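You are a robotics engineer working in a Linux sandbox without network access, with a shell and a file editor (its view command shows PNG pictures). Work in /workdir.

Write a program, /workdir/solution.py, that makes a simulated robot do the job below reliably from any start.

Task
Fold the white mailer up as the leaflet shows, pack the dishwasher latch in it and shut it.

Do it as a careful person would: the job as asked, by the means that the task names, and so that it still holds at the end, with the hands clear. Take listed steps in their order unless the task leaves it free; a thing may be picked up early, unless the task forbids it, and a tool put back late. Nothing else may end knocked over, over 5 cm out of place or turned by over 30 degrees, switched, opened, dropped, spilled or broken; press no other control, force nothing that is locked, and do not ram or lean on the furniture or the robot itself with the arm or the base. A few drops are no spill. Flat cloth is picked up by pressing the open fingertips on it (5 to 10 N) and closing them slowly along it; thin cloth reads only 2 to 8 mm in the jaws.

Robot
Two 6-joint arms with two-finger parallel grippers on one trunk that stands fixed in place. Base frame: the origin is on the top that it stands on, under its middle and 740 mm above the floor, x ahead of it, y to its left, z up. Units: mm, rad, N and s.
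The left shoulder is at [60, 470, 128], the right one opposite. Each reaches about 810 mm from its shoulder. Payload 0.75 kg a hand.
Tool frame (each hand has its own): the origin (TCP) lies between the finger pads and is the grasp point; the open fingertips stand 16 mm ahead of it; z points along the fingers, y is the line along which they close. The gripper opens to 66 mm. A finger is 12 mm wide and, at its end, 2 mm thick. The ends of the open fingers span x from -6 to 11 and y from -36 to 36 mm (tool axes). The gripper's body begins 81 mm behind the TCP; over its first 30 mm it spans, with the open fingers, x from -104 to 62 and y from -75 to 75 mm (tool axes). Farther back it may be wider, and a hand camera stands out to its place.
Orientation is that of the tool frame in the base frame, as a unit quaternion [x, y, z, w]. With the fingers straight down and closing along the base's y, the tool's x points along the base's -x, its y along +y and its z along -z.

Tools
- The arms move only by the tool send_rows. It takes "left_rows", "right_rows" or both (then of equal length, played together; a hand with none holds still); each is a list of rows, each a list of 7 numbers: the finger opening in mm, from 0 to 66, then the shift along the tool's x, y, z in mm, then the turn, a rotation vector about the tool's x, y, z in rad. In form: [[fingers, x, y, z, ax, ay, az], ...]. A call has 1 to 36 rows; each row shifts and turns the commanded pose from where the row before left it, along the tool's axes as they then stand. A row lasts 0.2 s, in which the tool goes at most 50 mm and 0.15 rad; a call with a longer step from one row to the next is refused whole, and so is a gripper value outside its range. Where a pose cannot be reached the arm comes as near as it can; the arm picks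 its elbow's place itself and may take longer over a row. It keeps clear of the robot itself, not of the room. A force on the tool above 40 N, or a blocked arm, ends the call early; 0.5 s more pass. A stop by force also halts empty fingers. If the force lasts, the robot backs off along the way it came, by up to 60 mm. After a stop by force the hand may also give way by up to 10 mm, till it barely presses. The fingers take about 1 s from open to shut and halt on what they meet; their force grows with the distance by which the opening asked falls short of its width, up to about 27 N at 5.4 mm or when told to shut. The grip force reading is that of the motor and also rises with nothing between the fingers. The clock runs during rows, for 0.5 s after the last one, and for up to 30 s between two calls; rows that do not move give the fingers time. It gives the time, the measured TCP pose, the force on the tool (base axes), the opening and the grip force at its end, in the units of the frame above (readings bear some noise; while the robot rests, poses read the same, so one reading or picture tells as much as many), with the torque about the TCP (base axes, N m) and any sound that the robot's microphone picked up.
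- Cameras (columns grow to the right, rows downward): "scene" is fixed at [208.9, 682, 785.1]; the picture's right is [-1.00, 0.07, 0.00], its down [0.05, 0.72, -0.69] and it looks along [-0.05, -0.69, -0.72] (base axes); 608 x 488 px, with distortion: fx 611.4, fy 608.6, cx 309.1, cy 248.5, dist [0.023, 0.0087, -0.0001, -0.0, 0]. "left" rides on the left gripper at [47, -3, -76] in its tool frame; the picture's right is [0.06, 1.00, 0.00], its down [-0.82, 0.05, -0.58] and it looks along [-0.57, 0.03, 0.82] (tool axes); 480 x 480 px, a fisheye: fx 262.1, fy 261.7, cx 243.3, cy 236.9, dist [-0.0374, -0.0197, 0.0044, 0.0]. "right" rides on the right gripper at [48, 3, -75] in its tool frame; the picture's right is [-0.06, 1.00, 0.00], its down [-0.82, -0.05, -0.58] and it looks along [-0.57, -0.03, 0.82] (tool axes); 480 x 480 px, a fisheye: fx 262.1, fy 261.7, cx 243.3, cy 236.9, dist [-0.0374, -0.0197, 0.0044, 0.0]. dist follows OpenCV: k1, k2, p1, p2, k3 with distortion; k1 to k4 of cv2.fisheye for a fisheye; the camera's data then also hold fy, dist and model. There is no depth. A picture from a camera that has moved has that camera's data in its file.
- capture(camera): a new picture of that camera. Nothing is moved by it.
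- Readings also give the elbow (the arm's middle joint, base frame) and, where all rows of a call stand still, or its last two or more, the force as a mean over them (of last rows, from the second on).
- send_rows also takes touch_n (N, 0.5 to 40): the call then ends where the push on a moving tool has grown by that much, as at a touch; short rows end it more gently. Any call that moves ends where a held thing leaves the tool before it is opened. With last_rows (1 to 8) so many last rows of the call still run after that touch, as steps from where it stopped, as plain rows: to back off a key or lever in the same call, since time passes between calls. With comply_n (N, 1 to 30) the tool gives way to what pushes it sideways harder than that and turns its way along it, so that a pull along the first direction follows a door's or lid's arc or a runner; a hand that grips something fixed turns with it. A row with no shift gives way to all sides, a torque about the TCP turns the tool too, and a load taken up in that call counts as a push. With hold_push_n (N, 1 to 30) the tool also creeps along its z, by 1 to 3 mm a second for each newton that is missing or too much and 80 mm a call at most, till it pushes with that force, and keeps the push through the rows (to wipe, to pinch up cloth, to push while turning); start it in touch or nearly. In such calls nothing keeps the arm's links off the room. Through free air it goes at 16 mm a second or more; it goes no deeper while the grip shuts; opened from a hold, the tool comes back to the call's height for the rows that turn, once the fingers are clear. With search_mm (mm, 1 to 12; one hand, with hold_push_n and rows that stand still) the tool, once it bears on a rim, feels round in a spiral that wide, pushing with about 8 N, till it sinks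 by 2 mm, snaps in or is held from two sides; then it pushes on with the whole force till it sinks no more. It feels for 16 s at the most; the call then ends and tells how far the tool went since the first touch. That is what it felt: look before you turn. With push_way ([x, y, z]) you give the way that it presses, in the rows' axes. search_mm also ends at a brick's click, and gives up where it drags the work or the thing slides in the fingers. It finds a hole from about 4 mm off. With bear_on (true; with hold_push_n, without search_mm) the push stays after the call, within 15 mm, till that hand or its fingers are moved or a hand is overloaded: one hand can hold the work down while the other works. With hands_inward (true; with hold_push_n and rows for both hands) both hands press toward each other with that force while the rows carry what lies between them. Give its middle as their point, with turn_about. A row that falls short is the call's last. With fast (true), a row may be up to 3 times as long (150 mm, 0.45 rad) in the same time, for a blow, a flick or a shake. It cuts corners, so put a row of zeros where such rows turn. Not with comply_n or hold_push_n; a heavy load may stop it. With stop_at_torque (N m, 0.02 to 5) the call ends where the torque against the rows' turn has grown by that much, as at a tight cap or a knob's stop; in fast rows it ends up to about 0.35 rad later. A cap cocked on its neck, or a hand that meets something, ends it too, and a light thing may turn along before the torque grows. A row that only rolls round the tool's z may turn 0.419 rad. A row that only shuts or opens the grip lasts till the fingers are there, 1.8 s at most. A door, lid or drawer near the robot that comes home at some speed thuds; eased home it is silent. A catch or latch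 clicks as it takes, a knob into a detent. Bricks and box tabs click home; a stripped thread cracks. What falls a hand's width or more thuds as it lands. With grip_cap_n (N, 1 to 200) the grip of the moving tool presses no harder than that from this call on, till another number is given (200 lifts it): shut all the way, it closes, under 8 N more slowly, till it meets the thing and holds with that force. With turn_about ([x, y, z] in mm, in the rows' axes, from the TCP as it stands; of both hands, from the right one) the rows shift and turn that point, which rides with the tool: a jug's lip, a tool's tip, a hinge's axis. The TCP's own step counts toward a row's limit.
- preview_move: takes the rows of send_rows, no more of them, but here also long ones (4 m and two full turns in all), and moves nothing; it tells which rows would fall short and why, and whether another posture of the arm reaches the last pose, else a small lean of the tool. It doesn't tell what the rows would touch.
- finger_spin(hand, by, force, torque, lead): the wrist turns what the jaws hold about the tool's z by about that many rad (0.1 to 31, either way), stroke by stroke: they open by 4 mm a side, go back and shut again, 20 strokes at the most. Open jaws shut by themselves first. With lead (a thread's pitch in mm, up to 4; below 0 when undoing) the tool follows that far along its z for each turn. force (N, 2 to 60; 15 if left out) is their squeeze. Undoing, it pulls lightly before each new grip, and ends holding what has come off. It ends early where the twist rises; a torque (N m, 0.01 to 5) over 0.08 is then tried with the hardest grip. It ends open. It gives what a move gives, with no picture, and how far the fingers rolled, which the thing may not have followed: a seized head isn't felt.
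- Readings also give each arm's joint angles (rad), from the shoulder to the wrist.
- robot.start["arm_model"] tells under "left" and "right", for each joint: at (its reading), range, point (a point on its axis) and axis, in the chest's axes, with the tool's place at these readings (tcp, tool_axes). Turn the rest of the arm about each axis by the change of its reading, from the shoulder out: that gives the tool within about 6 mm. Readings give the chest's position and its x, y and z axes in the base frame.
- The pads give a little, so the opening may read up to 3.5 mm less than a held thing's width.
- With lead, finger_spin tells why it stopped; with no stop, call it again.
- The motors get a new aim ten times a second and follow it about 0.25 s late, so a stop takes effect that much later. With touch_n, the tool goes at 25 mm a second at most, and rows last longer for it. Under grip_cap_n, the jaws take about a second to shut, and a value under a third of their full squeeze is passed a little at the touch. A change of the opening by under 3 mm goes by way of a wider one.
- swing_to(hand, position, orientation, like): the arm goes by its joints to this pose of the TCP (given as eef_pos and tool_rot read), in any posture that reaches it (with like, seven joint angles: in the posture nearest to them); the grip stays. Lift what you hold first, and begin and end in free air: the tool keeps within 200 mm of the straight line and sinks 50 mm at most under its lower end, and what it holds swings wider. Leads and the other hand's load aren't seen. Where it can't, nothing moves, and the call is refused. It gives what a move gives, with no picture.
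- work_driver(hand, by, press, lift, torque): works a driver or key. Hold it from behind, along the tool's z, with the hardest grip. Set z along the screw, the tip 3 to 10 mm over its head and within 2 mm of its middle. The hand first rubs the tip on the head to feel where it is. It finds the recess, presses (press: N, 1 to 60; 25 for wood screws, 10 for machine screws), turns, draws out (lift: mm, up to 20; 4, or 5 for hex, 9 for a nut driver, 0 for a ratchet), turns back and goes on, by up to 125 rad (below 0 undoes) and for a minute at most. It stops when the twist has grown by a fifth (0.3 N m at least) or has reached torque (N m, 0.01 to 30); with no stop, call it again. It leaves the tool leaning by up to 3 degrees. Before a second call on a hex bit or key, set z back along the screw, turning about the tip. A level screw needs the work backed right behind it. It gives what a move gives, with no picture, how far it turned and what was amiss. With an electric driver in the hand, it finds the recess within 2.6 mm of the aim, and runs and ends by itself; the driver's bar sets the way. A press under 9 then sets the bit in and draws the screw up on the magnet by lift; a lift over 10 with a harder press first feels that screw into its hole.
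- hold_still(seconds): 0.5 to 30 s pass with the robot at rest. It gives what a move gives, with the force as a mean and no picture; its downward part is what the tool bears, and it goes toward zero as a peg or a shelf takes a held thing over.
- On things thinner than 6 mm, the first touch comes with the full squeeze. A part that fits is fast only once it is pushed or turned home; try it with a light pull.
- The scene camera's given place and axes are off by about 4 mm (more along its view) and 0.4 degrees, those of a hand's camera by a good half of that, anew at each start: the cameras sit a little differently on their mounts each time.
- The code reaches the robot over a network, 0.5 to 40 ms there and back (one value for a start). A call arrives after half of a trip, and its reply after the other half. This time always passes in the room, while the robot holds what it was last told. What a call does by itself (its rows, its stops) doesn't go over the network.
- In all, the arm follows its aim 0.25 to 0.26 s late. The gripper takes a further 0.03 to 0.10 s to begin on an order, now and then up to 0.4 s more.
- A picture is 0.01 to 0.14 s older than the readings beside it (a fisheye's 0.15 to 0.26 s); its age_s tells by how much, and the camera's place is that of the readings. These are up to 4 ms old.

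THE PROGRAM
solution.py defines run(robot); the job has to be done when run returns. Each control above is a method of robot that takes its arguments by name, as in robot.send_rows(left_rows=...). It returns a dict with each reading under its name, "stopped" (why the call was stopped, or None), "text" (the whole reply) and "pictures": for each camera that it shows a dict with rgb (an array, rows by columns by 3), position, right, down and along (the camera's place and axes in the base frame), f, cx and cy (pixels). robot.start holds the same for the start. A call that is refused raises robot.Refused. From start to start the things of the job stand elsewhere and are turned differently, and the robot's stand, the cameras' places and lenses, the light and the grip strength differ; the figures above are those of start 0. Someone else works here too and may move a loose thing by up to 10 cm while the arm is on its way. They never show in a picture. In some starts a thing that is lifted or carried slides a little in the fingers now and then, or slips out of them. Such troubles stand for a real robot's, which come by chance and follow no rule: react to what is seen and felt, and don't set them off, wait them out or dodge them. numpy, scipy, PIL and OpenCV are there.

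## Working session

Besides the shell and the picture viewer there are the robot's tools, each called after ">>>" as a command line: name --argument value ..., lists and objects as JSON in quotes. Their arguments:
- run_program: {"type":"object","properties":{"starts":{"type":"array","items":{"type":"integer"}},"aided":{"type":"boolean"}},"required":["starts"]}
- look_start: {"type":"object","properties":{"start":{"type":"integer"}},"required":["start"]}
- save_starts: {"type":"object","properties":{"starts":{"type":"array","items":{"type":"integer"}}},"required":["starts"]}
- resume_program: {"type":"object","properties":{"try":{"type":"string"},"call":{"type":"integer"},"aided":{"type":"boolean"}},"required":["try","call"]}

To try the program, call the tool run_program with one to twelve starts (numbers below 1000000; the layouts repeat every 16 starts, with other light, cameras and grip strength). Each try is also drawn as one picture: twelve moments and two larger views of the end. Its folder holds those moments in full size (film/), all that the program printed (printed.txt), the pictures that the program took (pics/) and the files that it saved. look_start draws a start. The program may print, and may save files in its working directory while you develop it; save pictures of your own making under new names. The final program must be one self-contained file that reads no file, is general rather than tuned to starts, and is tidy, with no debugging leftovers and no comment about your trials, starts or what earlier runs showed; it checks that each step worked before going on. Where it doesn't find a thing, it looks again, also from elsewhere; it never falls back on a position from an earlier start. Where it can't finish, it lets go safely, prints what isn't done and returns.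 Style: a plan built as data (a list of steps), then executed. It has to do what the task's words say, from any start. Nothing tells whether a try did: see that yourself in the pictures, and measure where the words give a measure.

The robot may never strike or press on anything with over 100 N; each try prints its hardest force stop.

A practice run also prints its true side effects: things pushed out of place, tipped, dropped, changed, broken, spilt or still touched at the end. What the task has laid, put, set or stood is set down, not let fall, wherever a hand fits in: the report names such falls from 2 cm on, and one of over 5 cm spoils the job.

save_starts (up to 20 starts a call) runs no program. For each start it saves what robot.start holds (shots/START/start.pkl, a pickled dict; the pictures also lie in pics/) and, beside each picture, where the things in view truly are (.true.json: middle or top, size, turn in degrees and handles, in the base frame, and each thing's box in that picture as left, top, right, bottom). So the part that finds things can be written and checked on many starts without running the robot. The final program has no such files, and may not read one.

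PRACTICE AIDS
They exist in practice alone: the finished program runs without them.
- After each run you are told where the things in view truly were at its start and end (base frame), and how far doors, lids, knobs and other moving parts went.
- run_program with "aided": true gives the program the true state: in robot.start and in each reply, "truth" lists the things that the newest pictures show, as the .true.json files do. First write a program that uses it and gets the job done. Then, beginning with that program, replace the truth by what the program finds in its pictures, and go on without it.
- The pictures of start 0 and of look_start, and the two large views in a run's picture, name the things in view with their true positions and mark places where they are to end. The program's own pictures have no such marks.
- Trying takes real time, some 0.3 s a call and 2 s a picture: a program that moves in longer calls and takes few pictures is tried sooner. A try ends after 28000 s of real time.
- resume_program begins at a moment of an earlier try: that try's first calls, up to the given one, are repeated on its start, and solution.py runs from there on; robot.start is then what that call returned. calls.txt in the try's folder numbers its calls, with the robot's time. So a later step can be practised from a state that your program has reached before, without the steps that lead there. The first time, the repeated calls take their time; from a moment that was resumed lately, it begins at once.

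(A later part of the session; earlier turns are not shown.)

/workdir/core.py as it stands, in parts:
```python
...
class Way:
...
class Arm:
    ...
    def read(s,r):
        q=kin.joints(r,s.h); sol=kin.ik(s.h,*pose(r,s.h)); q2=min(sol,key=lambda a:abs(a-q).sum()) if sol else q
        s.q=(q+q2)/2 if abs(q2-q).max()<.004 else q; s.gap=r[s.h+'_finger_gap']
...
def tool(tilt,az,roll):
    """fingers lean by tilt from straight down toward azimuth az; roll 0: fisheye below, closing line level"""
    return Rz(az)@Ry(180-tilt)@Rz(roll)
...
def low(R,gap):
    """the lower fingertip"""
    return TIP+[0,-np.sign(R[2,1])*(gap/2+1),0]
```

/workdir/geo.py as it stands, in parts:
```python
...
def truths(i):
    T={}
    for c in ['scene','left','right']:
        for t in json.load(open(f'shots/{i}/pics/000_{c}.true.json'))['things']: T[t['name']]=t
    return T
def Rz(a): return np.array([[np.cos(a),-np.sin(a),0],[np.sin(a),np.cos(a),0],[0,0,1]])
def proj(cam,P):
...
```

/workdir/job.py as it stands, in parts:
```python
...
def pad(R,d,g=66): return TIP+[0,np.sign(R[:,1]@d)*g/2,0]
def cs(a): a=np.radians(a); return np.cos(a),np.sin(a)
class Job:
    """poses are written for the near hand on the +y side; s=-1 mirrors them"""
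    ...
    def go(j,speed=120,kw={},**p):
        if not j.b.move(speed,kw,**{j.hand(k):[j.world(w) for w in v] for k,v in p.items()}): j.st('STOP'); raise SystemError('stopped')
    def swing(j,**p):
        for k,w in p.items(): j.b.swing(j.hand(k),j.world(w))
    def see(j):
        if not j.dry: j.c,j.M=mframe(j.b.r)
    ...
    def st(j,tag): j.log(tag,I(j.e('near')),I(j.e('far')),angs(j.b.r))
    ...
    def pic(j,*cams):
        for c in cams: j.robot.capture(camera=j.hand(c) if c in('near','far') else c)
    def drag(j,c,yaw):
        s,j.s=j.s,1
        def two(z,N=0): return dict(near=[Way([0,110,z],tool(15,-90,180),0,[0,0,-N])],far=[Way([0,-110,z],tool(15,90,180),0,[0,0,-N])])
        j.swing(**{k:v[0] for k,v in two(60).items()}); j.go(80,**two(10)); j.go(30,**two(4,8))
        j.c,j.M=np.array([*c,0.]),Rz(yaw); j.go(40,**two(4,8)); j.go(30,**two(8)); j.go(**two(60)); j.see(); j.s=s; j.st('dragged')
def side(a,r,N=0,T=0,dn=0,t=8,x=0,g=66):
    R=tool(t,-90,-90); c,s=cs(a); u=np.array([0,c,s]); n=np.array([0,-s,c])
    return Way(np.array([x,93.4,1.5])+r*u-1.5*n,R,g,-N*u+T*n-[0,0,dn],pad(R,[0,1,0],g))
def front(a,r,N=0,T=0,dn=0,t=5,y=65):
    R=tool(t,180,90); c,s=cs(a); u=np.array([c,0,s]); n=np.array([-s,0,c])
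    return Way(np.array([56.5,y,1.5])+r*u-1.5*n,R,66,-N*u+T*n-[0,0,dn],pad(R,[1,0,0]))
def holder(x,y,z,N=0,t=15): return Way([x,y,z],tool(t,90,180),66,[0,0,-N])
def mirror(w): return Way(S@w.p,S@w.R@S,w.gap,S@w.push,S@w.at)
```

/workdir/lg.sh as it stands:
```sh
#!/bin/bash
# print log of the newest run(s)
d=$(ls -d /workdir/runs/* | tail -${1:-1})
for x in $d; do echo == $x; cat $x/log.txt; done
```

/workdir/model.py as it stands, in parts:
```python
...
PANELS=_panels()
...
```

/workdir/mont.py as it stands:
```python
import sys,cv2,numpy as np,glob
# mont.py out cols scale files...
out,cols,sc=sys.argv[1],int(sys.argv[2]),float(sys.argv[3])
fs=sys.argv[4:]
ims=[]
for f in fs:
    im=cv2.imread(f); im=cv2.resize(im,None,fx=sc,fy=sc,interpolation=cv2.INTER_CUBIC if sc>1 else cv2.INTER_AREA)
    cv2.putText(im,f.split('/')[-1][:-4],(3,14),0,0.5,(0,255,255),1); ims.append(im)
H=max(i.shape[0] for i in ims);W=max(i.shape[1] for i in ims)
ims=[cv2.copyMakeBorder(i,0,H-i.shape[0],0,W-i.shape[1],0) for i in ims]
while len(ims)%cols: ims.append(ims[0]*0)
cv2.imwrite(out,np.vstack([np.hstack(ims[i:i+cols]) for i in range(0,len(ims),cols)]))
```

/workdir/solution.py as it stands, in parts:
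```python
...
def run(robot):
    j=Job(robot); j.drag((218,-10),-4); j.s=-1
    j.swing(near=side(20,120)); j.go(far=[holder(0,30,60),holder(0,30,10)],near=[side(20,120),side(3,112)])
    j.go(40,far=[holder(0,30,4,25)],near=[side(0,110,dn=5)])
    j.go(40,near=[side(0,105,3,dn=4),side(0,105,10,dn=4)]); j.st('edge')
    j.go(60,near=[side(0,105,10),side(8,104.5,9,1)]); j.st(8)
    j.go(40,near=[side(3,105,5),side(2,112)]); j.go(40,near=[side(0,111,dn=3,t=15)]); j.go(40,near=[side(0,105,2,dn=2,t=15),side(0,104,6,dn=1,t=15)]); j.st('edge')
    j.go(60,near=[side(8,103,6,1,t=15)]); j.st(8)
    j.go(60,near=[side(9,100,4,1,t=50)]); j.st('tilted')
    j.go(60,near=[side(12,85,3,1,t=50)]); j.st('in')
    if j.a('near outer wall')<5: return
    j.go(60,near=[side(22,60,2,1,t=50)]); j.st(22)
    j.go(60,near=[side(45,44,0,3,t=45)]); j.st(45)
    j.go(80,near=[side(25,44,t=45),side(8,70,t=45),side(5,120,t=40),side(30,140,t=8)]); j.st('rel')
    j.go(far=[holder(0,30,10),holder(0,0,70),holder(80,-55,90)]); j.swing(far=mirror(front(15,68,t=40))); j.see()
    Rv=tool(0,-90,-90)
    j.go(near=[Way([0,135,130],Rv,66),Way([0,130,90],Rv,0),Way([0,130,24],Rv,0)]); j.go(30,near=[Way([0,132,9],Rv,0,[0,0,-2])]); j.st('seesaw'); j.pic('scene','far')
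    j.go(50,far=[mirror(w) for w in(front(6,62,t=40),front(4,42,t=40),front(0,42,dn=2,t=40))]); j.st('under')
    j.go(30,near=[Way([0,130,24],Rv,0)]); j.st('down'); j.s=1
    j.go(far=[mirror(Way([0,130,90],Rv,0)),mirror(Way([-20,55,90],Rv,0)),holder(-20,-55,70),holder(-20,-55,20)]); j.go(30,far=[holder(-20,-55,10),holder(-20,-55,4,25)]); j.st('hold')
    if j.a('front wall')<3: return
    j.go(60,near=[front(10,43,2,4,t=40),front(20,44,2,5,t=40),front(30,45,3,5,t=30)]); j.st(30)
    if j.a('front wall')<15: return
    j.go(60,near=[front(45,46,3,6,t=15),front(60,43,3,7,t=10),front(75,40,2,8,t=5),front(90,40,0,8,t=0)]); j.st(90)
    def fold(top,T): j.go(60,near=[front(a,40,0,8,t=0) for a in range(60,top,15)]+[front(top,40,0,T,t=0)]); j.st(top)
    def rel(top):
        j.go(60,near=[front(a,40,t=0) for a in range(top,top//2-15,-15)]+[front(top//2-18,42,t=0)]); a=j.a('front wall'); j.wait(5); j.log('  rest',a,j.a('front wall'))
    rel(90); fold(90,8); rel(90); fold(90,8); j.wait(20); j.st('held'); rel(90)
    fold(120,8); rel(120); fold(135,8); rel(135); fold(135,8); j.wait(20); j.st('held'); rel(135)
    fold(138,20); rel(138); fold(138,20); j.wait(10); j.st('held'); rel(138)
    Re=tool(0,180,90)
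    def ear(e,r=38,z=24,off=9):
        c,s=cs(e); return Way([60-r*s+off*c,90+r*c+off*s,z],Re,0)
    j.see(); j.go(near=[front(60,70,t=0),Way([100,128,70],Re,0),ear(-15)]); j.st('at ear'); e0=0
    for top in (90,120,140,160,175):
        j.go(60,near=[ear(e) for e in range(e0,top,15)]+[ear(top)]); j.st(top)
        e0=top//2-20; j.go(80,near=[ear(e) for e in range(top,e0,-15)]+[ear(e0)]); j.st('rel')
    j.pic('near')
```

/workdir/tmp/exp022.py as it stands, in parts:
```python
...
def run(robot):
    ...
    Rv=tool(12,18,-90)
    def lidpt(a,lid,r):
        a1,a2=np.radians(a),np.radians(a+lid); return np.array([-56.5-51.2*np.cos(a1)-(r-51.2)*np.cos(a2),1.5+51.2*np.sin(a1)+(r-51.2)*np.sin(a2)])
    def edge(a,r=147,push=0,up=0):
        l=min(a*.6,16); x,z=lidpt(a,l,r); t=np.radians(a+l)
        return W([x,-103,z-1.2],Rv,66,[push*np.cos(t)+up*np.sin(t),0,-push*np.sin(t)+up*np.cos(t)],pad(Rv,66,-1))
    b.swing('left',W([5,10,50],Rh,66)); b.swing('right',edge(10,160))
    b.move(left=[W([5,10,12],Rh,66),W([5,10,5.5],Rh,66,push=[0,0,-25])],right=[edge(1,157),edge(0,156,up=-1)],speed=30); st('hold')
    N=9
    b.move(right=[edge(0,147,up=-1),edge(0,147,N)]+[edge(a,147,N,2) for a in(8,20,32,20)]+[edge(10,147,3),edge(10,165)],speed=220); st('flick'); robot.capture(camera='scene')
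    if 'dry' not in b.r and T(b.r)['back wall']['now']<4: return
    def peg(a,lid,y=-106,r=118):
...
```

```bash
cd /workdir && python3 mont.py tmp/m.png 2 1.2 runs/031_start9/pics/038_scene.png runs/031_start9/pics/039_left.png
```

```text
(no output)
```

View /workdir/tmp/m.png

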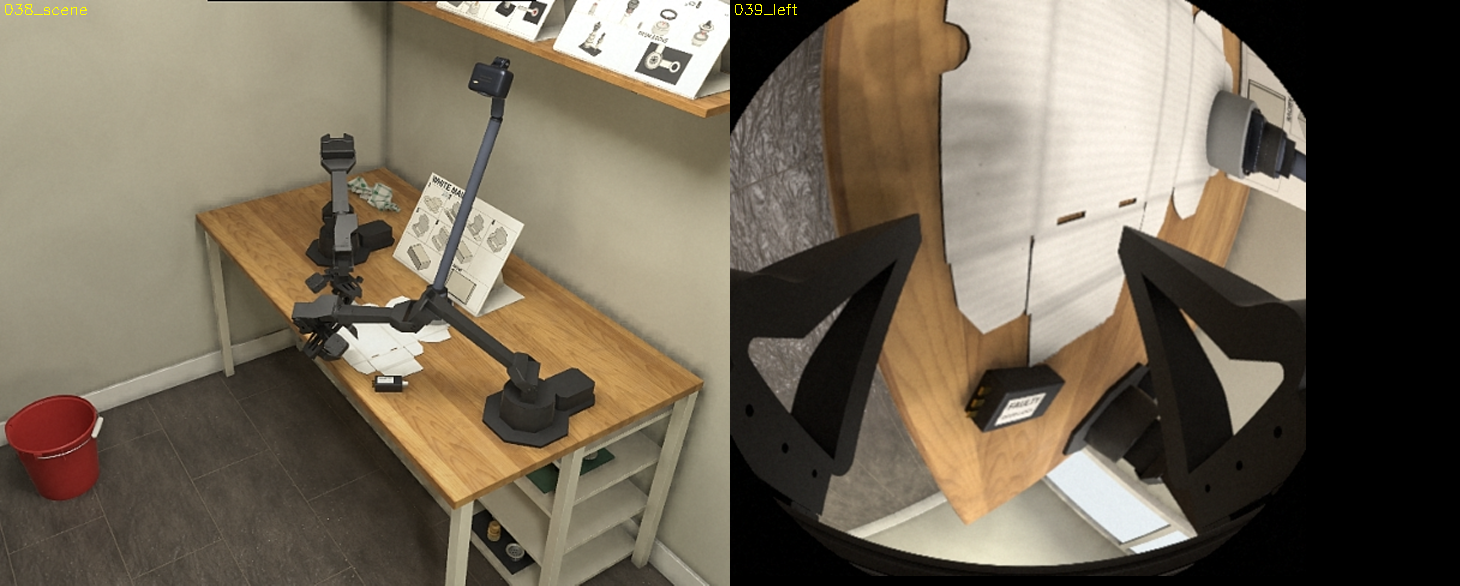

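```bash
cd /workdir
cat t4.py; cat geo.py; python3 -c "
from geo import truths
t=truths(9); print(list(t)); 
for i in range(16):
    t=truths(i); m=t['white mailer']; l=t.get('dishwasher latch',{}); print(i,m['centre'][:2],m['yaw']-90,l.get('centre'),l.get('yaw'),[(k,v['centre'],v.get('size'),v.get('yaw')) for k,v in t.items() if 'mailer' not in k and 'latch' not in k])
"
```

```text
from geo import *
ims=[]
for i in range(16):
    s=pickle.load(open(f'shots/{i}/start.pkl','rb')); cam=s['pictures']['scene']; k=2.0
    X,Y=np.meshgrid(np.arange(450,-300,-k),np.arange(470,-470,-k),indexing='ij')
    uv=proj(cam,np.stack([X,Y,0*X],-1)).astype(np.float32)
    o=cv2.remap(cam['rgb'][...,::-1].copy(),uv[...,0],uv[...,1],cv2.INTER_CUBIC)
    for x in range(-200,500,100):
        for y in range(-400,500,100): cv2.circle(o,(int((470-y)/k),int((450-x)/k)),3 if (x,y)==(0,0) else 1,(255,0,0),-1)
    m=truths(i)['white mailer']; cv2.putText(o,f"{i} {m['centre'][:2]} {m['yaw']-90}",(3,14),0,.5,(0,255,255),1); ims.append(o)
cv2.imwrite('tmp/a.png',np.vstack([np.hstack(ims[i:i+4]) for i in range(0,16,4)]))
import json,pickle,numpy as np,cv2
def truths(i):
    T={}
    for c in ['scene','left','right']:
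        for t in json.load(open(f'shots/{i}/pics/000_{c}.true.json'))['things']: T[t['name']]=t
    return T
def Rz(a): return np.array([[np.cos(a),-np.sin(a),0],[np.sin(a),np.cos(a),0],[0,0,1]])
def proj(cam,P):
    P=np.asarray(P,float)-np.array(cam['position'])
    x=P@np.array(cam['right']);y=P@np.array(cam['down']);z=P@np.array(cam['along'])
    d=cam['dist']
    if cam['model']=='fisheye':
        r=np.hypot(x,y)+1e-9;t=np.arctan2(r,z);td=t*(1+d[0]*t**2+d[1]*t**4+d[2]*t**6+d[3]*t**8)
        a=x/r*td;b=y/r*td
    else:
        a=x/z;b=y/z;r2=a*a+b*b;k=1+d[0]*r2+d[1]*r2**2+d[4]*r2**3
        a,b=a*k+2*d[2]*a*b+d[3]*(r2+2*a*a),b*k+d[2]*(r2+2*b*b)+2*d[3]*a*b
    return np.stack([cam['f']*a+cam['cx'],cam['fy']*b+cam['cy']],-1)
['white mailer', 'dishwasher latch', 'white mailer inside', 'white mailer left front ear', 'white mailer left outer wall', 'white mailer front wall', 'white mailer left wall top', 'white mailer left inner wall', 'white mailer left back ear', 'white mailer right front ear', 'white mailer back wall', 'white mailer right inner wall', 'white mailer right wall top', 'white mailer right outer wall', 'white mailer left lid wing', 'white mailer lid']
0 [142.0, -12.0] -6.0 [146.0, 270.0, 12.0] -144.0 []
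1 [165.0, -120.0] 11.0 [149.0, 223.0, 12.0] -95.0 []
2 [227.0, 16.0] 27.0 [97.0, 273.0, 12.0] -6.0 []
3 [184.0, -114.0] -12.0 [182.0, 199.0, 12.0] 51.0 []
4 [128.0, 219.0] -215.0 [124.0, -192.0, 12.0] 49.0 []
5 [137.0, -112.0] -13.0 [57.0, 242.0, 12.0] -146.0 []
6 [151.0, -111.0] 21.0 [170.0, 201.0, 12.0] -95.0 []
7 [196.0, -85.0] -24.0 [11.0, 198.0, 12.0] -119.0 []
8 [117.0, -155.0] -9.0 [155.0, 166.0, 12.0] -10.0 []
9 [239.0, -42.0] 11.0 [283.0, 200.0, 12.0] 150.0 []
10 [192.0, -127.0] -7.0 [75.0, 308.0, 12.0] 117.0 []
11 [200.0, -152.0] -33.0 [194.0, 173.0, 12.0] -146.0 []
12 [130.0, -202.0] 12.0 [60.0, 148.0, 12.0] 100.0 []
13 [202.0, -15.0] 35.0 [105.0, 213.0, 12.0] -47.0 []
14 [275.0, -146.0] -8.0 [162.0, 182.0, 12.0] -111.0 []
15 [192.0, -152.0] 14.0 [102.0, 274.0, 12.0] 56.0 []
```

```bash
cd /workdir && cat > t5.py <<'E'
from geo import *
import model,sys
P=[float(a) for a in sys.argv[1:4]]; ims=[]
for i in range(16):
    s=pickle.load(open(f'shots/{i}/start.pkl','rb')); cam=s['pictures']['scene']; k=2.5
    X,Y=np.meshgrid(np.arange(450,-250,-k),np.arange(400,-470,-k),indexing='ij')
    uv=proj(cam,np.stack([X,Y,0*X],-1)).astype(np.float32)
    o=cv2.remap(cam['rgb'][...,::-1].copy(),uv[...,0],uv[...,1],cv2.INTER_CUBIC)
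    for p in model.PANELS.values():
        q=p['poly']@Rz(np.radians(P[2]))[:2,:2].T+P[:2]; cv2.polylines(o,[np.stack([(400-q[:,1])/k,(450-q[:,0])/k],1).astype(np.int32)],True,(255,0,0),1)
    cv2.putText(o,f"{i}",(3,14),0,.5,(0,255,255),1); ims.append(o)
cv2.imwrite('tmp/a.png',np.vstack([np.hstack(ims[i:i+4]) for i in range(0,16,4)]))
E
python3 t5.py 205 -110 26
```

```text
(no output)
```

View /workdir/tmp/a.png

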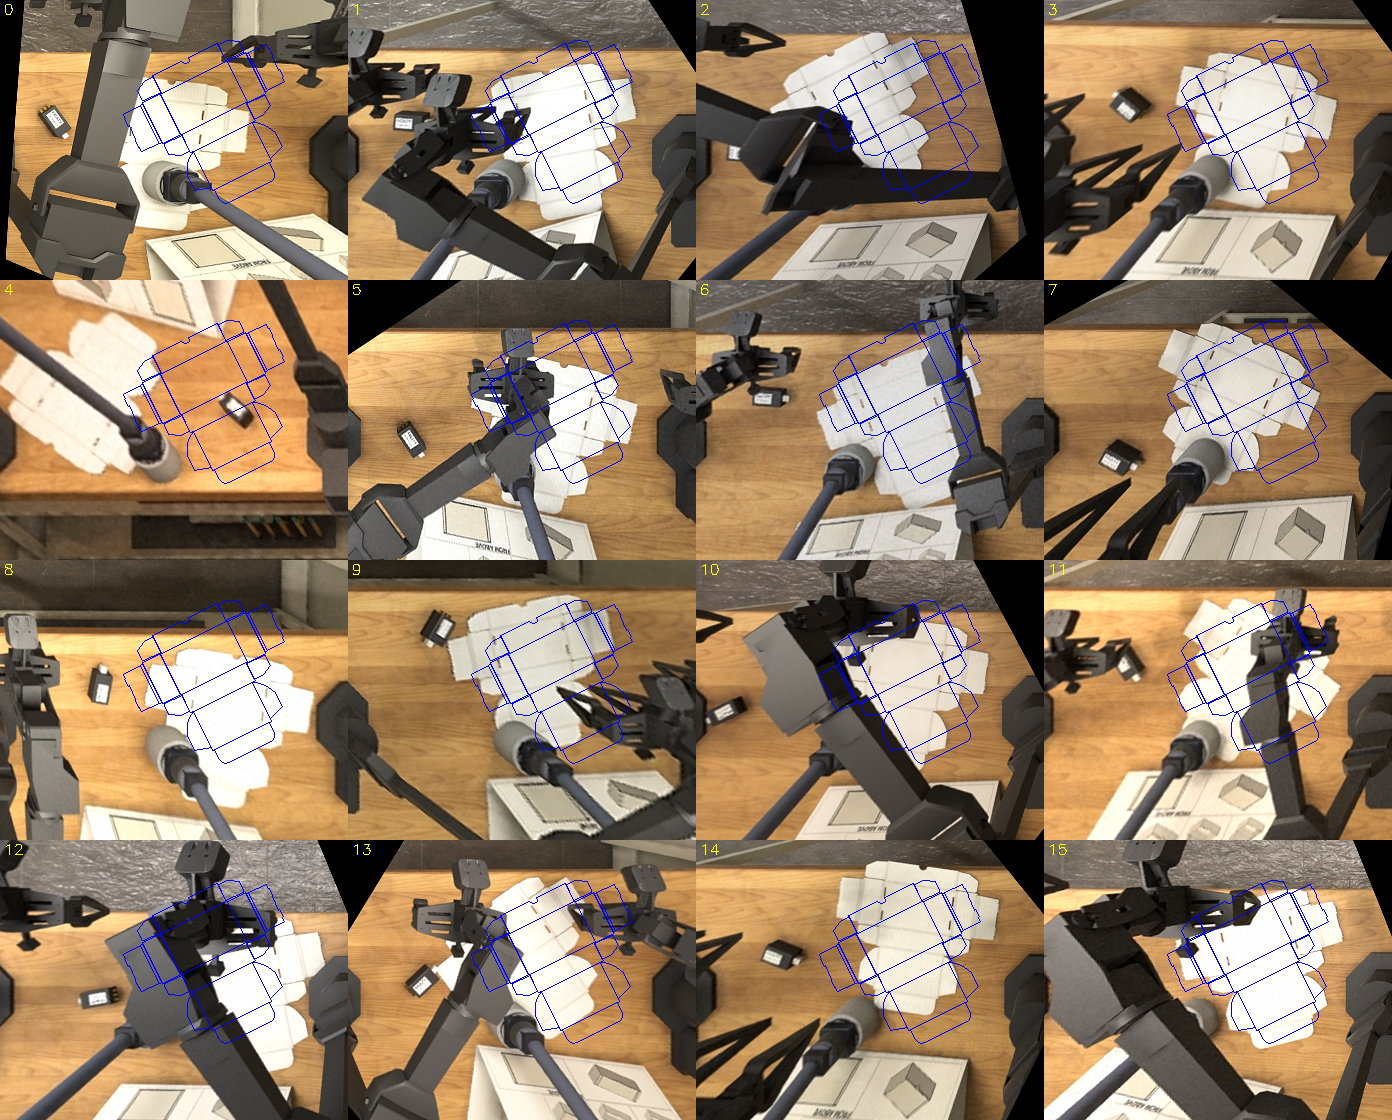

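```bash
cd /workdir && sed -i 's/j.drag((218,-10),-4)/j.drag((212,-104),33)/' solution.py && python3 dry.py 9
```

```text
Traceback (most recent call last):
  File "/workdir/dry.py", line 35, in <module>
    f=Fake(int(sys.argv[1])); run=runpy.run_path('/workdir/solution.py')['run']; os.chdir('/workdir/tmp'); run(f); print('dry ok',f.n,'calls')
                                                                                                           ~~~^^^
  File "/workdir/solution.py", line 5, in run
    j=Job(robot); j.drag((212,-104),33); j.s=-1
                  ~~~~~~^^^^^^^^^^^^^^^
  File "/workdir/job.py", line 32, in drag
    j.c,j.M=np.array([*c,0.]),Rz(yaw); j.go(40,**two(4,8)); j.go(30,**two(8)); j.go(**two(60)); j.see(); j.s=s; j.st('dragged')
                                       ~~~~^^^^^^^^^^^^^^^
  File "/workdir/job.py", line 17, in go
    if not j.b.move(speed,kw,**{j.hand(k):[j.world(w) for w in v] for k,v in p.items()}): j.st('STOP'); raise SystemError('stopped')
           ~~~~~~~~^^^^^^^^^^^^^^^^^^^^^^^^^^^^^^^^^^^^^^^^^^^^^^^^^^^^^^^^^^^^^^^^^^^^^
  File "/workdir/core.py", line 55, in move
    for h,(a,b) in seg.items(): rows[h]+=[s.arm[h].row(blend(a,b,(k+1)/n)) for k in range(n)]
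                                          ~~~~~~~~~~~~^^^^^^^^^^^^^^^^^^^^
  File "/workdir/core.py", line 34, in row
    q=s.solve(w.tcp,w.R,s.des); sag,band=sag_band(s.h,q)
  File "/workdir/core.py", line 31, in solve
    if not sol: raise ValueError(f'{s.h} cannot reach {p}')
                ^^^^^^^^^^^^^^^^^^^^^^^^^^^^^^^^^^^^^^^^^^^
ValueError: left cannot reach [202.1  55.6  18.8]
```

>>> run_program --starts '[9]' --aided true

```text
start 9: the program crashed; ended at 11 s after 7 calls; force stops 0; side effects: mailer right side is still touched; mailer left side is still touched; picture: runs/032_start9/film.png
truly, at the start (base frame, mm): white mailer middle [239.0, -42.0, 2.0], turned 101.0 degrees; dishwasher latch middle [283.0, 200.0, 12.0], turned 150.0 degrees; white mailer inside top [235.0, -43.0, 3.0], turned 101.0 degrees; white mailer left front ear middle [340.0, -138.0, 2.0], turned to -0.0 degrees (shut 90.0, open 0.0); white mailer left outer wall middle [262.0, -159.0, 2.0], turned to -0.0 degrees (shut 90.0, open 0.0); white mailer front wall middle [319.0, -26.0, 2.0], turned to 0.0 degrees (shut 90.0, open 0.0); white mailer left wall top middle [268.0, -187.0, 2.0], turned to 0.0 degrees (shut 90.0, open 0.0); white mailer left inner wall middle [273.0, -215.0, 2.0], turned to 0.0 degrees (shut 90.0, open 0.0); white mailer left back ear middle [182.0, -170.0, 2.0], turned to 0.0 degrees (shut 90.0, open 0.0); white mailer right front ear middle [295.0, 86.0, 2.0], turned to -0.0 degrees (shut 90.0, open 0.0); white mailer back wall middle [158.0, -58.0, 2.0], turned to -0.0 degrees (shut 90.0, open 0.0); white mailer right inner wall middle [204.0, 131.0, 2.0], turned to 0.0 degrees (shut 90.0, open 0.0); white mailer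 right wall top middle [209.0, 103.0, 2.0], turned to 0.0 degrees (shut 90.0, open 0.0); white mailer right outer wall middle [215.0, 75.0, 2.0], turned to -0.0 degrees (shut 90.0, open 0.0); white mailer left lid wing middle [98.0, -173.0, 2.0], turned to 0.0 degrees (shut 90.0, open 0.0); white mailer lid middle [79.0, -74.0, 2.0], turned to -0.0 degrees (shut 90.0, open 0.0)
truly, at the end (base frame, mm): white mailer middle [239.0, -42.0, 2.0], turned 101.0 degrees; dishwasher latch middle [283.0, 200.0, 12.0], turned 150.0 degrees; white mailer inside top [235.0, -43.0, 3.0], turned 101.0 degrees; white mailer left outer wall middle [262.0, -159.0, 2.0], turned to -0.0 degrees (shut 90.0, open 0.0); white mailer right outer wall middle [215.0, 75.0, 2.0], turned to -0.0 degrees (shut 90.0, open 0.0); white mailer right wall top middle [209.0, 103.0, 2.0], turned to 0.2 degrees (shut 90.0, open 0.0); white mailer left wall top middle [268.0, -187.0, 2.0], turned to 0.2 degrees (shut 90.0, open 0.0); white mailer right inner wall middle [204.0, 131.0, 2.0], turned to -0.0 degrees (shut 90.0, open 0.0); white mailer left inner wall middle [273.0, -215.0, 2.0], turned to 0.0 degrees (shut 90.0, open 0.0); white mailer left back ear middle [182.0, -170.0, 2.0], turned to 0.0 degrees (shut 90.0, open 0.0); white mailer right back ear middle [137.0, 54.0, 2.0], turned to 0.0 degrees (shut 90.0, open 0.0); white mailer left front ear middle [340.0, -138.0, 2.0], turned to 0.0 degrees (shut 90.0, open 0.0); white mailer right front ear middle [295.0, 86.0, 2.0], turned to 0.0 degrees (shut 90.0, open 0.0); white mailer back wall middle [158.0, -58.0, 2.0], turned to 0.0 degrees (shut 90.0, open 0.0); white mailer front wall middle [319.0, -26.0, 2.0], turned to 0.0 degrees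 (shut 90.0, open 0.0); white mailer left lid wing middle [98.0, -173.0, 2.0], turned to 0.0 degrees (shut 90.0, open 0.0)
truly, parts that move: white mailer left front ear turns from 90 (shut) to 0 (open) degrees: -0 at the start, -0 to -0 on the way, 0 at the end; white mailer left outer wall turns from 90 (shut) to 0 (open) degrees: -0 at the start, -0 to -0 on the way, -0 at the end; white mailer front wall turns from 90 (shut) to 0 (open) degrees: 0 at the start, 0 to 0 on the way, 0 at the end; white mailer left wall top turns from 90 (shut) to 0 (open) degrees: 0 at the start, 0 to 0.2 on the way, 0.2 at the end; white mailer left inner wall turns from 90 (shut) to 0 (open) degrees: 0 at the start, 0 to 0 on the way, 0 at the end; white mailer left back ear turns from 90 (shut) to 0 (open) degrees: 0 at the start, 0 to 0 on the way, 0 at the end; white mailer right front ear turns from 90 (shut) to 0 (open) degrees: -0 at the start, -0 to -0 on the way, 0 at the end; white mailer back wall turns from 90 (shut) to 0 (open) degrees: -0 at the start, -0 to -0 on the way, 0 at the end
Traceback (most recent call last):
  File "solution.py", line 5, in run
    j=Job(robot); j.drag((212,-104),33); j.s=-1
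                  ~~~~~~^^^^^^^^^^^^^^^
  File "/workdir/job.py", line 32, in drag
    j.c,j.M=np.array([*c,0.]),Rz(yaw); j.go(40,**two(4,8)); j.go(30,**two(8)); j.go(**two(60)); j.see(); j.s=s; j.st('dragged')
                                       ~~~~^^^^^^^^^^^^^^^
  File "/workdir/job.py", line 17, in go
    if not j.b.move(speed,kw,**{j.hand(k):[j.world(w) for w in v] for k,v in p.items()}): j.st('STOP'); raise SystemError('stopped')
           ~~~~~~~~^^^^^^^^^^^^^^^^^^^^^^^^^^^^^^^^^^^^^^^^^^^^^^^^^^^^^^^^^^^^^^^^^^^^^
  File "/workdir/core.py", line 55, in move
    for h,(a,b) in seg.items(): rows[h]+=[s.arm[h].row(blend(a,b,(k+1)/n)) for k in range(n)]
                                          ~~~~~~~~~~~~^^^^^^^^^^^^^^^^^^^^
  File "/workdir/core.py", line 34, in row
    q=s.solve(w.tcp,w.R,s.des); sag,band=sag_band(s.h,q)
  File "/workdir/core.py", line 31, in solve
    if not sol: raise ValueError(f'{s.h} cannot reach {p}')
                ^^^^^^^^^^^^^^^^^^^^^^^^^^^^^^^^^^^^^^^^^^^
ValueError: left cannot reach [202.1  55.6  18.8]
```

```bash
cd /workdir && ./lg.sh; ls runs/032*/pics/*.png | tail -4
```

```text
== /workdir/runs/032_start9
runs/032_start9/pics/000_left.png
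runs/032_start9/pics/000_right.png
runs/032_start9/pics/000_scene.png
runs/032_start9/pics/001_scene.png
```

```bash
cd /workdir && python3 - <<'E'
s=open('job.py').read()
s=s.replace("Way([0,110,z],tool(15,-90,180),0,[0,0,-N])],far=[Way([0,-110,z],tool(15,90,180)","Way([0,110,z],tool(15,-90,-90),0,[0,0,-N])],far=[Way([0,-110,z],tool(15,90,90)")
s=s.replace("def holder(x,y,z,N=0,t=15): return Way([x,y,z],tool(t,90,180),66,[0,0,-N])","def holder(x,y,z,N=0,t=15,az=70): return Way([x,y,z],tool(t,az,180),66,[0,0,-N])")
s=s.replace("R=tool(t,180,90); c,s=cs(a); u=np.array([c,0,s])","R=tool(t,180,-90); c,s=cs(a); u=np.array([c,0,s])")
open('job.py','w').write(s)
s=open('solution.py').read()
s=s.replace("j.swing(near=side(20,120)); j.go(far=[holder(0,30,60),","j.go(far=[Way([0,-110,120],tool(15,90,90),0)]); j.swing(near=side(20,120),far=holder(0,-30,120)); j.go(far=[holder(0,30,60),")
s=s.replace("j.go(far=[holder(0,30,10),holder(0,0,70),holder(80,-55,90)]); j.swing(far=mirror(front(15,68,t=40)))","j.go(far=[holder(0,30,10),holder(0,0,70),holder(40,-95,130)]); j.swing(far=mirror(front(60,110,t=20))); j.go(far=[mirror(front(15,68,t=40))])")
s=s.replace("holder(-20,-55,70),holder(-20,-55,20)]); j.go(30,far=[holder(-20,-55,10),holder(-20,-55,4,25)])","back(70),back(20)]); j.go(30,far=[back(10),back(4,25)])")
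s=s.replace("mirror(Way([0,130,90],Rv,0)),mirror(Way([-20,55,90],Rv,0)),","mirror(Way([0,130,90],Rv,0)),mirror(Way([-20,100,90],Rv,0)),")
s=s.replace("    Rv=tool(0,-90,-90)\n","    Rv=tool(0,-90,-90)\n    def back(z,N=0): return holder(-15,-50,z,N,20,60)\n")
s=s.replace("Re=tool(0,180,90)","Re=tool(0,180,-90)")
open('solution.py','w').write(s)
E
python3 dry.py 9 2>&1 | tail -12
```

```text
call 51 hands near 1 L.block-R.eye
call 52 hands near -15 L.block-R.eye
call 53 hands near 1 L.block-R.eye
call 57 hands near 4 L.block-R.eye
call 58 hands near 4 L.block-R.eye
call 59 hands near -0 L.block-R.eye
call 60 hands near 3 L.block-R.eye
call 61 hands near 2 L.block-R.eye
call 62 hands near 3 L.block-R.eye
call 63 hands near 0 L.block-R.eye
call 64 hands near 3 L.block-R.eye
dry ok 64 calls
```

```bash
cd /workdir && python3 - <<'E'
s=open('job.py').read()
s=s.replace("R=tool(t,180,-90); c,s=cs(a); u=np.array([c,0,s])","R=tool(t,180,90); c,s=cs(a); u=np.array([c,0,s])").replace("t=5,y=65","t=5,y=55")
open('job.py','w').write(s)
s=open('solution.py').read()
s=s.replace("33); j.s=-1","33); j.s=1").replace("j.st('down'); j.s=1","j.st('down'); j.s=-1").replace("Re=tool(0,180,-90)","Re=tool(0,180,90)")
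s=s.replace("j.go(far=[mirror(Way([0,130,90],Rv,0)),mirror(Way([-20,100,90],Rv,0)),back(70),back(20)])","j.go(far=[mirror(Way([0,130,130],Rv,0))]); j.swing(far=holder(-15,-110,130,0,20,60)); j.go(far=[back(70),back(20)])")
open('solution.py','w').write(s)
E
python3 dry.py 9 2>&1 | tail -12
```

```text
JUMP left [ 1.6  0.2  2.2  2.1 -0.4 -0.1] [ 1.6  0.2  2.1 -0.7  0.5  2.7]
call 26 hands near 10 L.finger-1_0-R.eye
JUMP left [ 1.5  0.2  1.8 -0.1  1.   2.1] [ 1.5  0.2  1.9  3.  -0.9 -1. ]
dry ok 67 calls
```

```bash
cd /workdir && cp solution.py tmp/exp031.py
python3 - <<'E'
s=open('job.py').read()
s+='''
def lidpt(a,lid,r):
    c1,s1=cs(a); c2,s2=cs(a+lid); return np.array([-56.5-51.2*c1-(r-51.2)*c2,1.5+51.2*s1+(r-51.2)*s2])
def wing(a,r=146.5,N=0,T=0,dn=0,t=8,lid=None):
    R=tool(t,-18,-90); l=a*.6 if lid is None else lid; x,z=lidpt(a,l,r); c,s=cs(a+l/2)
    return Way([x,103,z-1.5],R,66,Rz(-18)@[N*c+T*s,0,-N*s+T*c-dn],pad(R,[-1,0,0]))
def peg(a,lid=0,y=106,r=110,t=55):
    f=np.clip((a-10)/60,0,1); R=Ry(f*85)@tool(t+f*15,-90,90); x,z=lidpt(a,lid,r); c,s=cs(a+lid)
    return Way([x-2*s,y,z-2*c],R,66,at=low(tool(t,-90,90),66))
'''
open('job.py','w').write(s)
s=open('solution.py').read()
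a=s.index("    j=Job(robot)"); z=s.index("    if j.a('front wall')<3")
s=s[:a]+'''    j=Job(robot); j.drag((215,-62),-4); j.s=-1
    def back(z,N=0,x=-15,y=-50): return holder(x,y,z,N,20,80)
    j.go(far=[Way([0,-110,120],tool(15,90,90),0)]); j.swing(near=wing(15,165),far=back(120,y=-60)); j.go(far=[back(60,0,5,20),back(10,0,5,20)],near=[wing(8,160),wing(2,154)])
    j.go(40,far=[back(4,25,5,20)],near=[wing(0,152,dn=5)])
    j.go(40,near=[wing(0,N=3,dn=4),wing(0,N=10,dn=4)]); j.st('edge')
    j.go(60,near=[wing(0,N=10),wing(5,N=9,T=1)]); j.st(5)
    j.go(40,near=[wing(2,N=5),wing(1.5,153)]); j.log(j.a('back wall'),j.a('lid')); j.go(40,near=[wing(0,152,dn=3,t=12)]); j.go(40,near=[wing(0,N=2,dn=2,t=12),wing(0,N=6,dn=1,t=12)]); j.st('edge')
    for a,N in((5,6),(10,5),(18,4),(27,3)): j.go(60,near=[wing(a,N=N,T=1,t=12,lid=min(a*.6,8))]); j.st(a)
    j.pic('scene')
    if j.a('back wall')<15: return
    j.go(60,near=[wing(12,N=2,t=12,lid=3),wing(8,N=1,t=12,lid=0),wing(8,156,t=12,lid=0)]); j.st('rel')
    j.go(near=[Way(wing(8,156).p+[0,50,30],wing(0).R,66,at=wing(0).at)]); j.swing(near=peg(15,0,150)); j.go(60,near=[peg(3,0,140),peg(3,0,108)]); j.st('under')
    for a in (15,30,48): j.go(60,near=[peg(a,min(a*.5,8))]); j.st(a)
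    j.go(80,near=[peg(30),peg(12),peg(12,0,150),peg(25,0,190)]); j.st('rel')
    j.swing(near=front(60,110,t=20)); j.go(near=[front(15,68,t=40)],far=[back(10,0,5,20),back(70,0,5,-20)]); j.see()
    def press(z,N=0): return Way([-98,-60,z],tool(15,80,180),0,[0,0,-N])
    j.go(far=[Way([-40,-60,90],tool(15,80,180),0),press(60),press(24)]); j.go(30,far=[press(10,1)]); j.st('seesaw'); j.pic('scene','near')
    j.go(50,near=[front(6,62,t=40),front(4,42,t=40),front(0,42,dn=1,t=40)]); j.st('under')
    j.go(30,far=[press(24)]); j.st('down')
    j.go(far=[press(60),back(70),back(20)]); j.go(30,far=[back(10),back(4,25)]); j.st('hold')
'''+s[z:]
open('solution.py','w').write(s)
E
python3 dry.py 9 2>&1 | tail -12
```

```text
  File "/workdir/job.py", line 17, in go
    if not j.b.move(speed,kw,**{j.hand(k):[j.world(w) for w in v] for k,v in p.items()}): j.st('STOP'); raise SystemError('stopped')
           ~~~~~~~~^^^^^^^^^^^^^^^^^^^^^^^^^^^^^^^^^^^^^^^^^^^^^^^^^^^^^^^^^^^^^^^^^^^^^
  File "/workdir/core.py", line 55, in move
    for h,(a,b) in seg.items(): rows[h]+=[s.arm[h].row(blend(a,b,(k+1)/n)) for k in range(n)]
                                          ~~~~~~~~~~~~^^^^^^^^^^^^^^^^^^^^
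  File "/workdir/core.py", line 34, in row
    q=s.solve(w.tcp,w.R,s.des); sag,band=sag_band(s.h,q)
  File "/workdir/core.py", line 31, in solve
    if not sol: raise ValueError(f'{s.h} cannot reach {p}')
                ^^^^^^^^^^^^^^^^^^^^^^^^^^^^^^^^^^^^^^^^^^^
ValueError: left cannot reach [140.    9.9  84.8]
```

```bash
cd /workdir && sed -i 's/holder(x,y,z,N,20,80)/holder(x,y,z,N,20,98)/; s/tool(15,80,180)/tool(15,110,180)/g' solution.py && python3 dry.py 9 2>&1 | grep -v '^  ' | tail -12
```

```text
dry ok 69 calls
```

>>> run_program --starts '[9]' --aided true

```text
start 9: the program ran to its end; ended at 41 s after 27 calls; force stops 0; side effects: mailer is still touched; picture: runs/033_start9/film.png
truly, at the start (base frame, mm): white mailer middle [239.0, -42.0, 2.0], turned 101.0 degrees; dishwasher latch middle [283.0, 200.0, 12.0], turned 150.0 degrees; white mailer inside top [235.0, -43.0, 3.0], turned 101.0 degrees; white mailer left front ear middle [340.0, -138.0, 2.0], turned to -0.0 degrees (shut 90.0, open 0.0); white mailer left outer wall middle [262.0, -159.0, 2.0], turned to -0.0 degrees (shut 90.0, open 0.0); white mailer front wall middle [319.0, -26.0, 2.0], turned to 0.0 degrees (shut 90.0, open 0.0); white mailer left wall top middle [268.0, -187.0, 2.0], turned to 0.0 degrees (shut 90.0, open 0.0); white mailer left inner wall middle [273.0, -215.0, 2.0], turned to 0.0 degrees (shut 90.0, open 0.0); white mailer left back ear middle [182.0, -170.0, 2.0], turned to 0.0 degrees (shut 90.0, open 0.0); white mailer right front ear middle [295.0, 86.0, 2.0], turned to -0.0 degrees (shut 90.0, open 0.0); white mailer back wall middle [158.0, -58.0, 2.0], turned to -0.0 degrees (shut 90.0, open 0.0); white mailer right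 inner wall middle [204.0, 131.0, 2.0], turned to 0.0 degrees (shut 90.0, open 0.0); white mailer right wall top middle [209.0, 103.0, 2.0], turned to 0.0 degrees (shut 90.0, open 0.0); white mailer right outer wall middle [215.0, 75.0, 2.0], turned to -0.0 degrees (shut 90.0, open 0.0); white mailer left lid wing middle [98.0, -173.0, 2.0], turned to 0.0 degrees (shut 90.0, open 0.0); white mailer lid middle [79.0, -74.0, 2.0], turned to -0.0 degrees (shut 90.0, open 0.0)
truly, at the end (base frame, mm): white mailer middle [219.0, -62.0, 2.0], turned 89.0 degrees; dishwasher latch middle [283.0, 200.0, 12.0], turned 150.0 degrees; white mailer inside top [215.0, -62.0, 3.0], turned 89.0 degrees; white mailer front wall middle [301.0, -64.0, 2.0], turned to 0.1 degrees (shut 90.0, open 0.0); white mailer back wall middle [137.0, -60.0, 2.0], turned to 0.2 degrees (shut 90.0, open 0.0); white mailer left lid wing middle [53.0, -159.0, 2.0], turned to 0.5 degrees (shut 90.0, open 0.0); white mailer left outer wall middle [216.0, -181.0, 2.0], turned to 0.1 degrees (shut 90.0, open 0.0); white mailer left back ear middle [136.0, -175.0, 2.0], turned to 0.0 degrees (shut 90.0, open 0.0); white mailer right outer wall middle [221.0, 57.0, 2.0], turned to 0.0 degrees (shut 90.0, open 0.0); white mailer left front ear middle [297.0, -178.0, 2.0], turned to 0.0 degrees (shut 90.0, open 0.0); white mailer lid middle [56.0, -59.0, 2.0], turned to 0.1 degrees (shut 90.0, open 0.0); white mailer left wall top middle [216.0, -210.0, 2.0], turned to 0.1 degrees (shut 90.0, open 0.0); white mailer right front ear middle [302.0, 51.0, 2.0], turned to 0.0 degrees (shut 90.0, open 0.0); white mailer right back ear middle [141.0, 54.0, 2.0], turned to 0.0 degrees (shut 90.0, open 0.0);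 white mailer right wall top middle [222.0, 86.0, 2.0], turned to 0.2 degrees (shut 90.0, open 0.0); white mailer tuck flap middle [-20.0, -57.0, 2.0], turned to -1.0 degrees (shut 90.0, open 0.0)
truly, parts that move: white mailer left front ear turns from 90 (shut) to 0 (open) degrees: -0 at the start, -0 to -0 on the way, 0 at the end; white mailer left outer wall turns from 90 (shut) to 0 (open) degrees: -0 at the start, -0 to 0.1 on the way, 0.1 at the end; white mailer front wall turns from 90 (shut) to 0 (open) degrees: 0 at the start, 0 to 0.1 on the way, 0.1 at the end; white mailer left wall top turns from 90 (shut) to 0 (open) degrees: 0 at the start, 0 to 0.1 on the way, 0.1 at the end; white mailer left inner wall turns from 90 (shut) to 0 (open) degrees: 0 at the start, 0 to 0 on the way, 0 at the end; white mailer left back ear turns from 90 (shut) to 0 (open) degrees: 0 at the start, 0 to 0 on the way, 0 at the end; white mailer right front ear turns from 90 (shut) to 0 (open) degrees: -0 at the start, -0 to -0 on the way, 0 at the end; white mailer back wall turns from 90 (shut) to 0 (open) degrees: -0 at the start, -0 to 4.8 on the way, 0.2 at the end
```

```bash
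cd /workdir && ./lg.sh; ls runs/033*/pics/*.png | tail -4
```

```text
== /workdir/runs/033_start9
dragged [-0 -0 -1] [-0 1 1] (219,-62) y-1 
edge [0 2 0] [-1 -3 -1] (219,-62) y-1 
5 [-0 2 -1] [-1 -3 -1] (219,-62) y-1 BW=4 LLW=2 L=3
0.0 0.4
edge [0 1 1] [-1 -3 -1] (219,-62) y-1 
5 [0 1 -0] [-1 -3 -1] (219,-62) y-1 BW=5 LLW=2 L=3
10 [2 1 0] [-1 -3 -1] (219,-62) y-1 
18 [3 -0 0] [-1 -3 -1] (219,-62) y-1 
27 [2 0 -0] [-1 -3 -1] (219,-62) y-1 
runs/033_start9/pics/000_right.png
runs/033_start9/pics/000_scene.png
runs/033_start9/pics/001_scene.png
runs/033_start9/pics/033_scene.png
```

```bash
cd /workdir
python3 - <<'E'
s=open('solution.py').read()
a=s.index("    j.go(40,near=[wing(0,N=3,dn=4)"); z=s.index("    j.pic('scene')")
s=s[:a]+'''    N=13
    j.go(40,near=[wing(0,N=3,dn=4),wing(0,N=N,dn=4)]); j.st('edge')
    j.go(60,near=[wing(0,N=N),wing(5,N=N,T=1)]); j.st(5)
    for a in(12,20,30): j.go(80,near=[wing(a,N=N,T=1,lid=min(a,12))]); j.st(a)
'''+s[z:]
s=s.replace(",5,20)",",5,35)").replace("wing(12,N=2,t=12,lid=3),wing(8,N=1,t=12,lid=0),wing(8,156,t=12,lid=0)","wing(14,N=8,lid=8),wing(10,N=3,lid=3),wing(10,158,lid=3)")
open('solution.py','w').write(s)
E
python3 dry.py 9 2>&1 | grep -v '^  ' | tail -12
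```

```text
call 31 hands near 3 L.rail-R.finger-1_4
dry ok 65 calls
```

```bash
cd /workdir && python3 - <<'E'
s=open('solution.py').read()
s=s.replace("j.swing(near=front(60,110,t=20)); j.go(near=[front(15,68,t=40)],far=[back(10,0,5,35),back(70,0,5,-20)]); j.see()","j.go(far=[back(10,0,5,35),back(70,0,5,35),back(70,0,5,-50)]); j.see(); j.swing(near=front(60,110,t=20)); j.go(near=[front(15,68,t=40)])")
open('solution.py','w').write(s)
E
python3 dry.py 9 2>&1 | grep -v '^  ' | tail -12
```

```text
dry ok 66 calls
```

>>> run_program --starts '[9]' --aided true

```text
start 9: the program ran to its end; ended at 37 s after 23 calls; force stops 0; side effects: mailer is still touched; picture: runs/034_start9/film.png
truly, at the start (base frame, mm): white mailer middle [239.0, -42.0, 2.0], turned 101.0 degrees; dishwasher latch middle [283.0, 200.0, 12.0], turned 150.0 degrees; white mailer inside top [235.0, -43.0, 3.0], turned 101.0 degrees; white mailer left front ear middle [340.0, -138.0, 2.0], turned to -0.0 degrees (shut 90.0, open 0.0); white mailer left outer wall middle [262.0, -159.0, 2.0], turned to -0.0 degrees (shut 90.0, open 0.0); white mailer front wall middle [319.0, -26.0, 2.0], turned to 0.0 degrees (shut 90.0, open 0.0); white mailer left wall top middle [268.0, -187.0, 2.0], turned to 0.0 degrees (shut 90.0, open 0.0); white mailer left inner wall middle [273.0, -215.0, 2.0], turned to 0.0 degrees (shut 90.0, open 0.0); white mailer left back ear middle [182.0, -170.0, 2.0], turned to 0.0 degrees (shut 90.0, open 0.0); white mailer right front ear middle [295.0, 86.0, 2.0], turned to -0.0 degrees (shut 90.0, open 0.0); white mailer back wall middle [158.0, -58.0, 2.0], turned to -0.0 degrees (shut 90.0, open 0.0); white mailer right inner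 wall middle [204.0, 131.0, 2.0], turned to 0.0 degrees (shut 90.0, open 0.0); white mailer right wall top middle [209.0, 103.0, 2.0], turned to 0.0 degrees (shut 90.0, open 0.0); white mailer right outer wall middle [215.0, 75.0, 2.0], turned to -0.0 degrees (shut 90.0, open 0.0); white mailer left lid wing middle [98.0, -173.0, 2.0], turned to 0.0 degrees (shut 90.0, open 0.0); white mailer lid middle [79.0, -74.0, 2.0], turned to -0.0 degrees (shut 90.0, open 0.0)
truly, at the end (base frame, mm): white mailer middle [220.0, -62.0, 2.0], turned 89.0 degrees; dishwasher latch middle [283.0, 200.0, 12.0], turned 150.0 degrees; white mailer inside top [216.0, -62.0, 3.0], turned 89.0 degrees; white mailer front wall middle [301.0, -64.0, 2.0], turned to 0.1 degrees (shut 90.0, open 0.0); white mailer back wall middle [137.0, -60.0, 2.0], turned to 0.2 degrees (shut 90.0, open 0.0); white mailer left outer wall middle [217.0, -181.0, 2.0], turned to 0.1 degrees (shut 90.0, open 0.0); white mailer left lid wing middle [54.0, -159.0, 2.0], turned to 0.8 degrees (shut 90.0, open 0.0); white mailer left front ear middle [298.0, -178.0, 2.0], turned to 0.0 degrees (shut 90.0, open 0.0); white mailer left back ear middle [137.0, -175.0, 2.0], turned to 0.0 degrees (shut 90.0, open 0.0); white mailer left wall top middle [217.0, -210.0, 2.0], turned to 0.1 degrees (shut 90.0, open 0.0); white mailer right outer wall middle [222.0, 57.0, 2.0], turned to 0.1 degrees (shut 90.0, open 0.0); white mailer lid middle [57.0, -59.0, 2.0], turned to 0.2 degrees (shut 90.0, open 0.0); white mailer left inner wall middle [216.0, -238.0, 2.0], turned to 0.0 degrees (shut 90.0, open 0.0); white mailer right front ear middle [303.0, 51.0, 2.0], turned to 0.0 degrees (shut 90.0, open 0.0); white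 mailer right back ear middle [141.0, 54.0, 2.0], turned to 0.0 degrees (shut 90.0, open 0.0); white mailer right wall top middle [223.0, 86.0, 2.0], turned to 0.2 degrees (shut 90.0, open 0.0)
truly, parts that move: white mailer left front ear turns from 90 (shut) to 0 (open) degrees: -0 at the start, -0 to -0 on the way, 0 at the end; white mailer left outer wall turns from 90 (shut) to 0 (open) degrees: -0 at the start, -0 to 0.1 on the way, 0.1 at the end; white mailer front wall turns from 90 (shut) to 0 (open) degrees: 0 at the start, 0 to 0.1 on the way, 0.1 at the end; white mailer left wall top turns from 90 (shut) to 0 (open) degrees: 0 at the start, 0 to 0.1 on the way, 0.1 at the end; white mailer left inner wall turns from 90 (shut) to 0 (open) degrees: 0 at the start, 0 to 0 on the way, 0 at the end; white mailer left back ear turns from 90 (shut) to 0 (open) degrees: 0 at the start, 0 to 0 on the way, 0 at the end; white mailer right front ear turns from 90 (shut) to 0 (open) degrees: -0 at the start, -0 to -0 on the way, 0 at the end; white mailer back wall turns from 90 (shut) to 0 (open) degrees: -0 at the start, -0 to 4.3 on the way, 0.2 at the end
```

```bash
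cd /workdir && ./lg.sh; ls runs/034*/pics/*.png | tail -4
```

```text
== /workdir/runs/034_start9
dragged [1 1 -1] [-1 1 0] (220,-62) y-1 
edge [0 2 1] [-1 -2 -1] (220,-62) y-1 
5 [-0 2 -0] [-1 -2 -2] (220,-62) y-1 BW=4 LLW=3 L=3
12 [7 -1 -0] [-1 -2 -1] (220,-62) y-1 
20 [6 -1 -1] [-1 -2 -1] (220,-62) y-1 
30 [6 1 -2] [-1 -3 -2] (220,-62) y-1 
runs/034_start9/pics/000_right.png
runs/034_start9/pics/000_scene.png
runs/034_start9/pics/001_scene.png
runs/034_start9/pics/028_scene.png
```

```bash
cd /workdir && cp solution.py tmp/exp034.py && sed -i 's/j.drag((215,-62),-4)/j.drag((222,-104),33)/; s/holder(x,y,z,N,20,98)/holder(x,y,z,N,20,70)/; s/tool(15,110,180)/tool(15,70,180)/g' solution.py && python3 dry.py 9 2>&1 | grep -v '^  ' | tail -12
```

```text
JUMP right [ 0.4  0.3  2.2 -2.2 -1.7 -0. ] [0.4 0.2 2.3 0.9 1.6 3. ]
Traceback (most recent call last):
ValueError: right cannot reach [343.5 -93.6  51.1]
```

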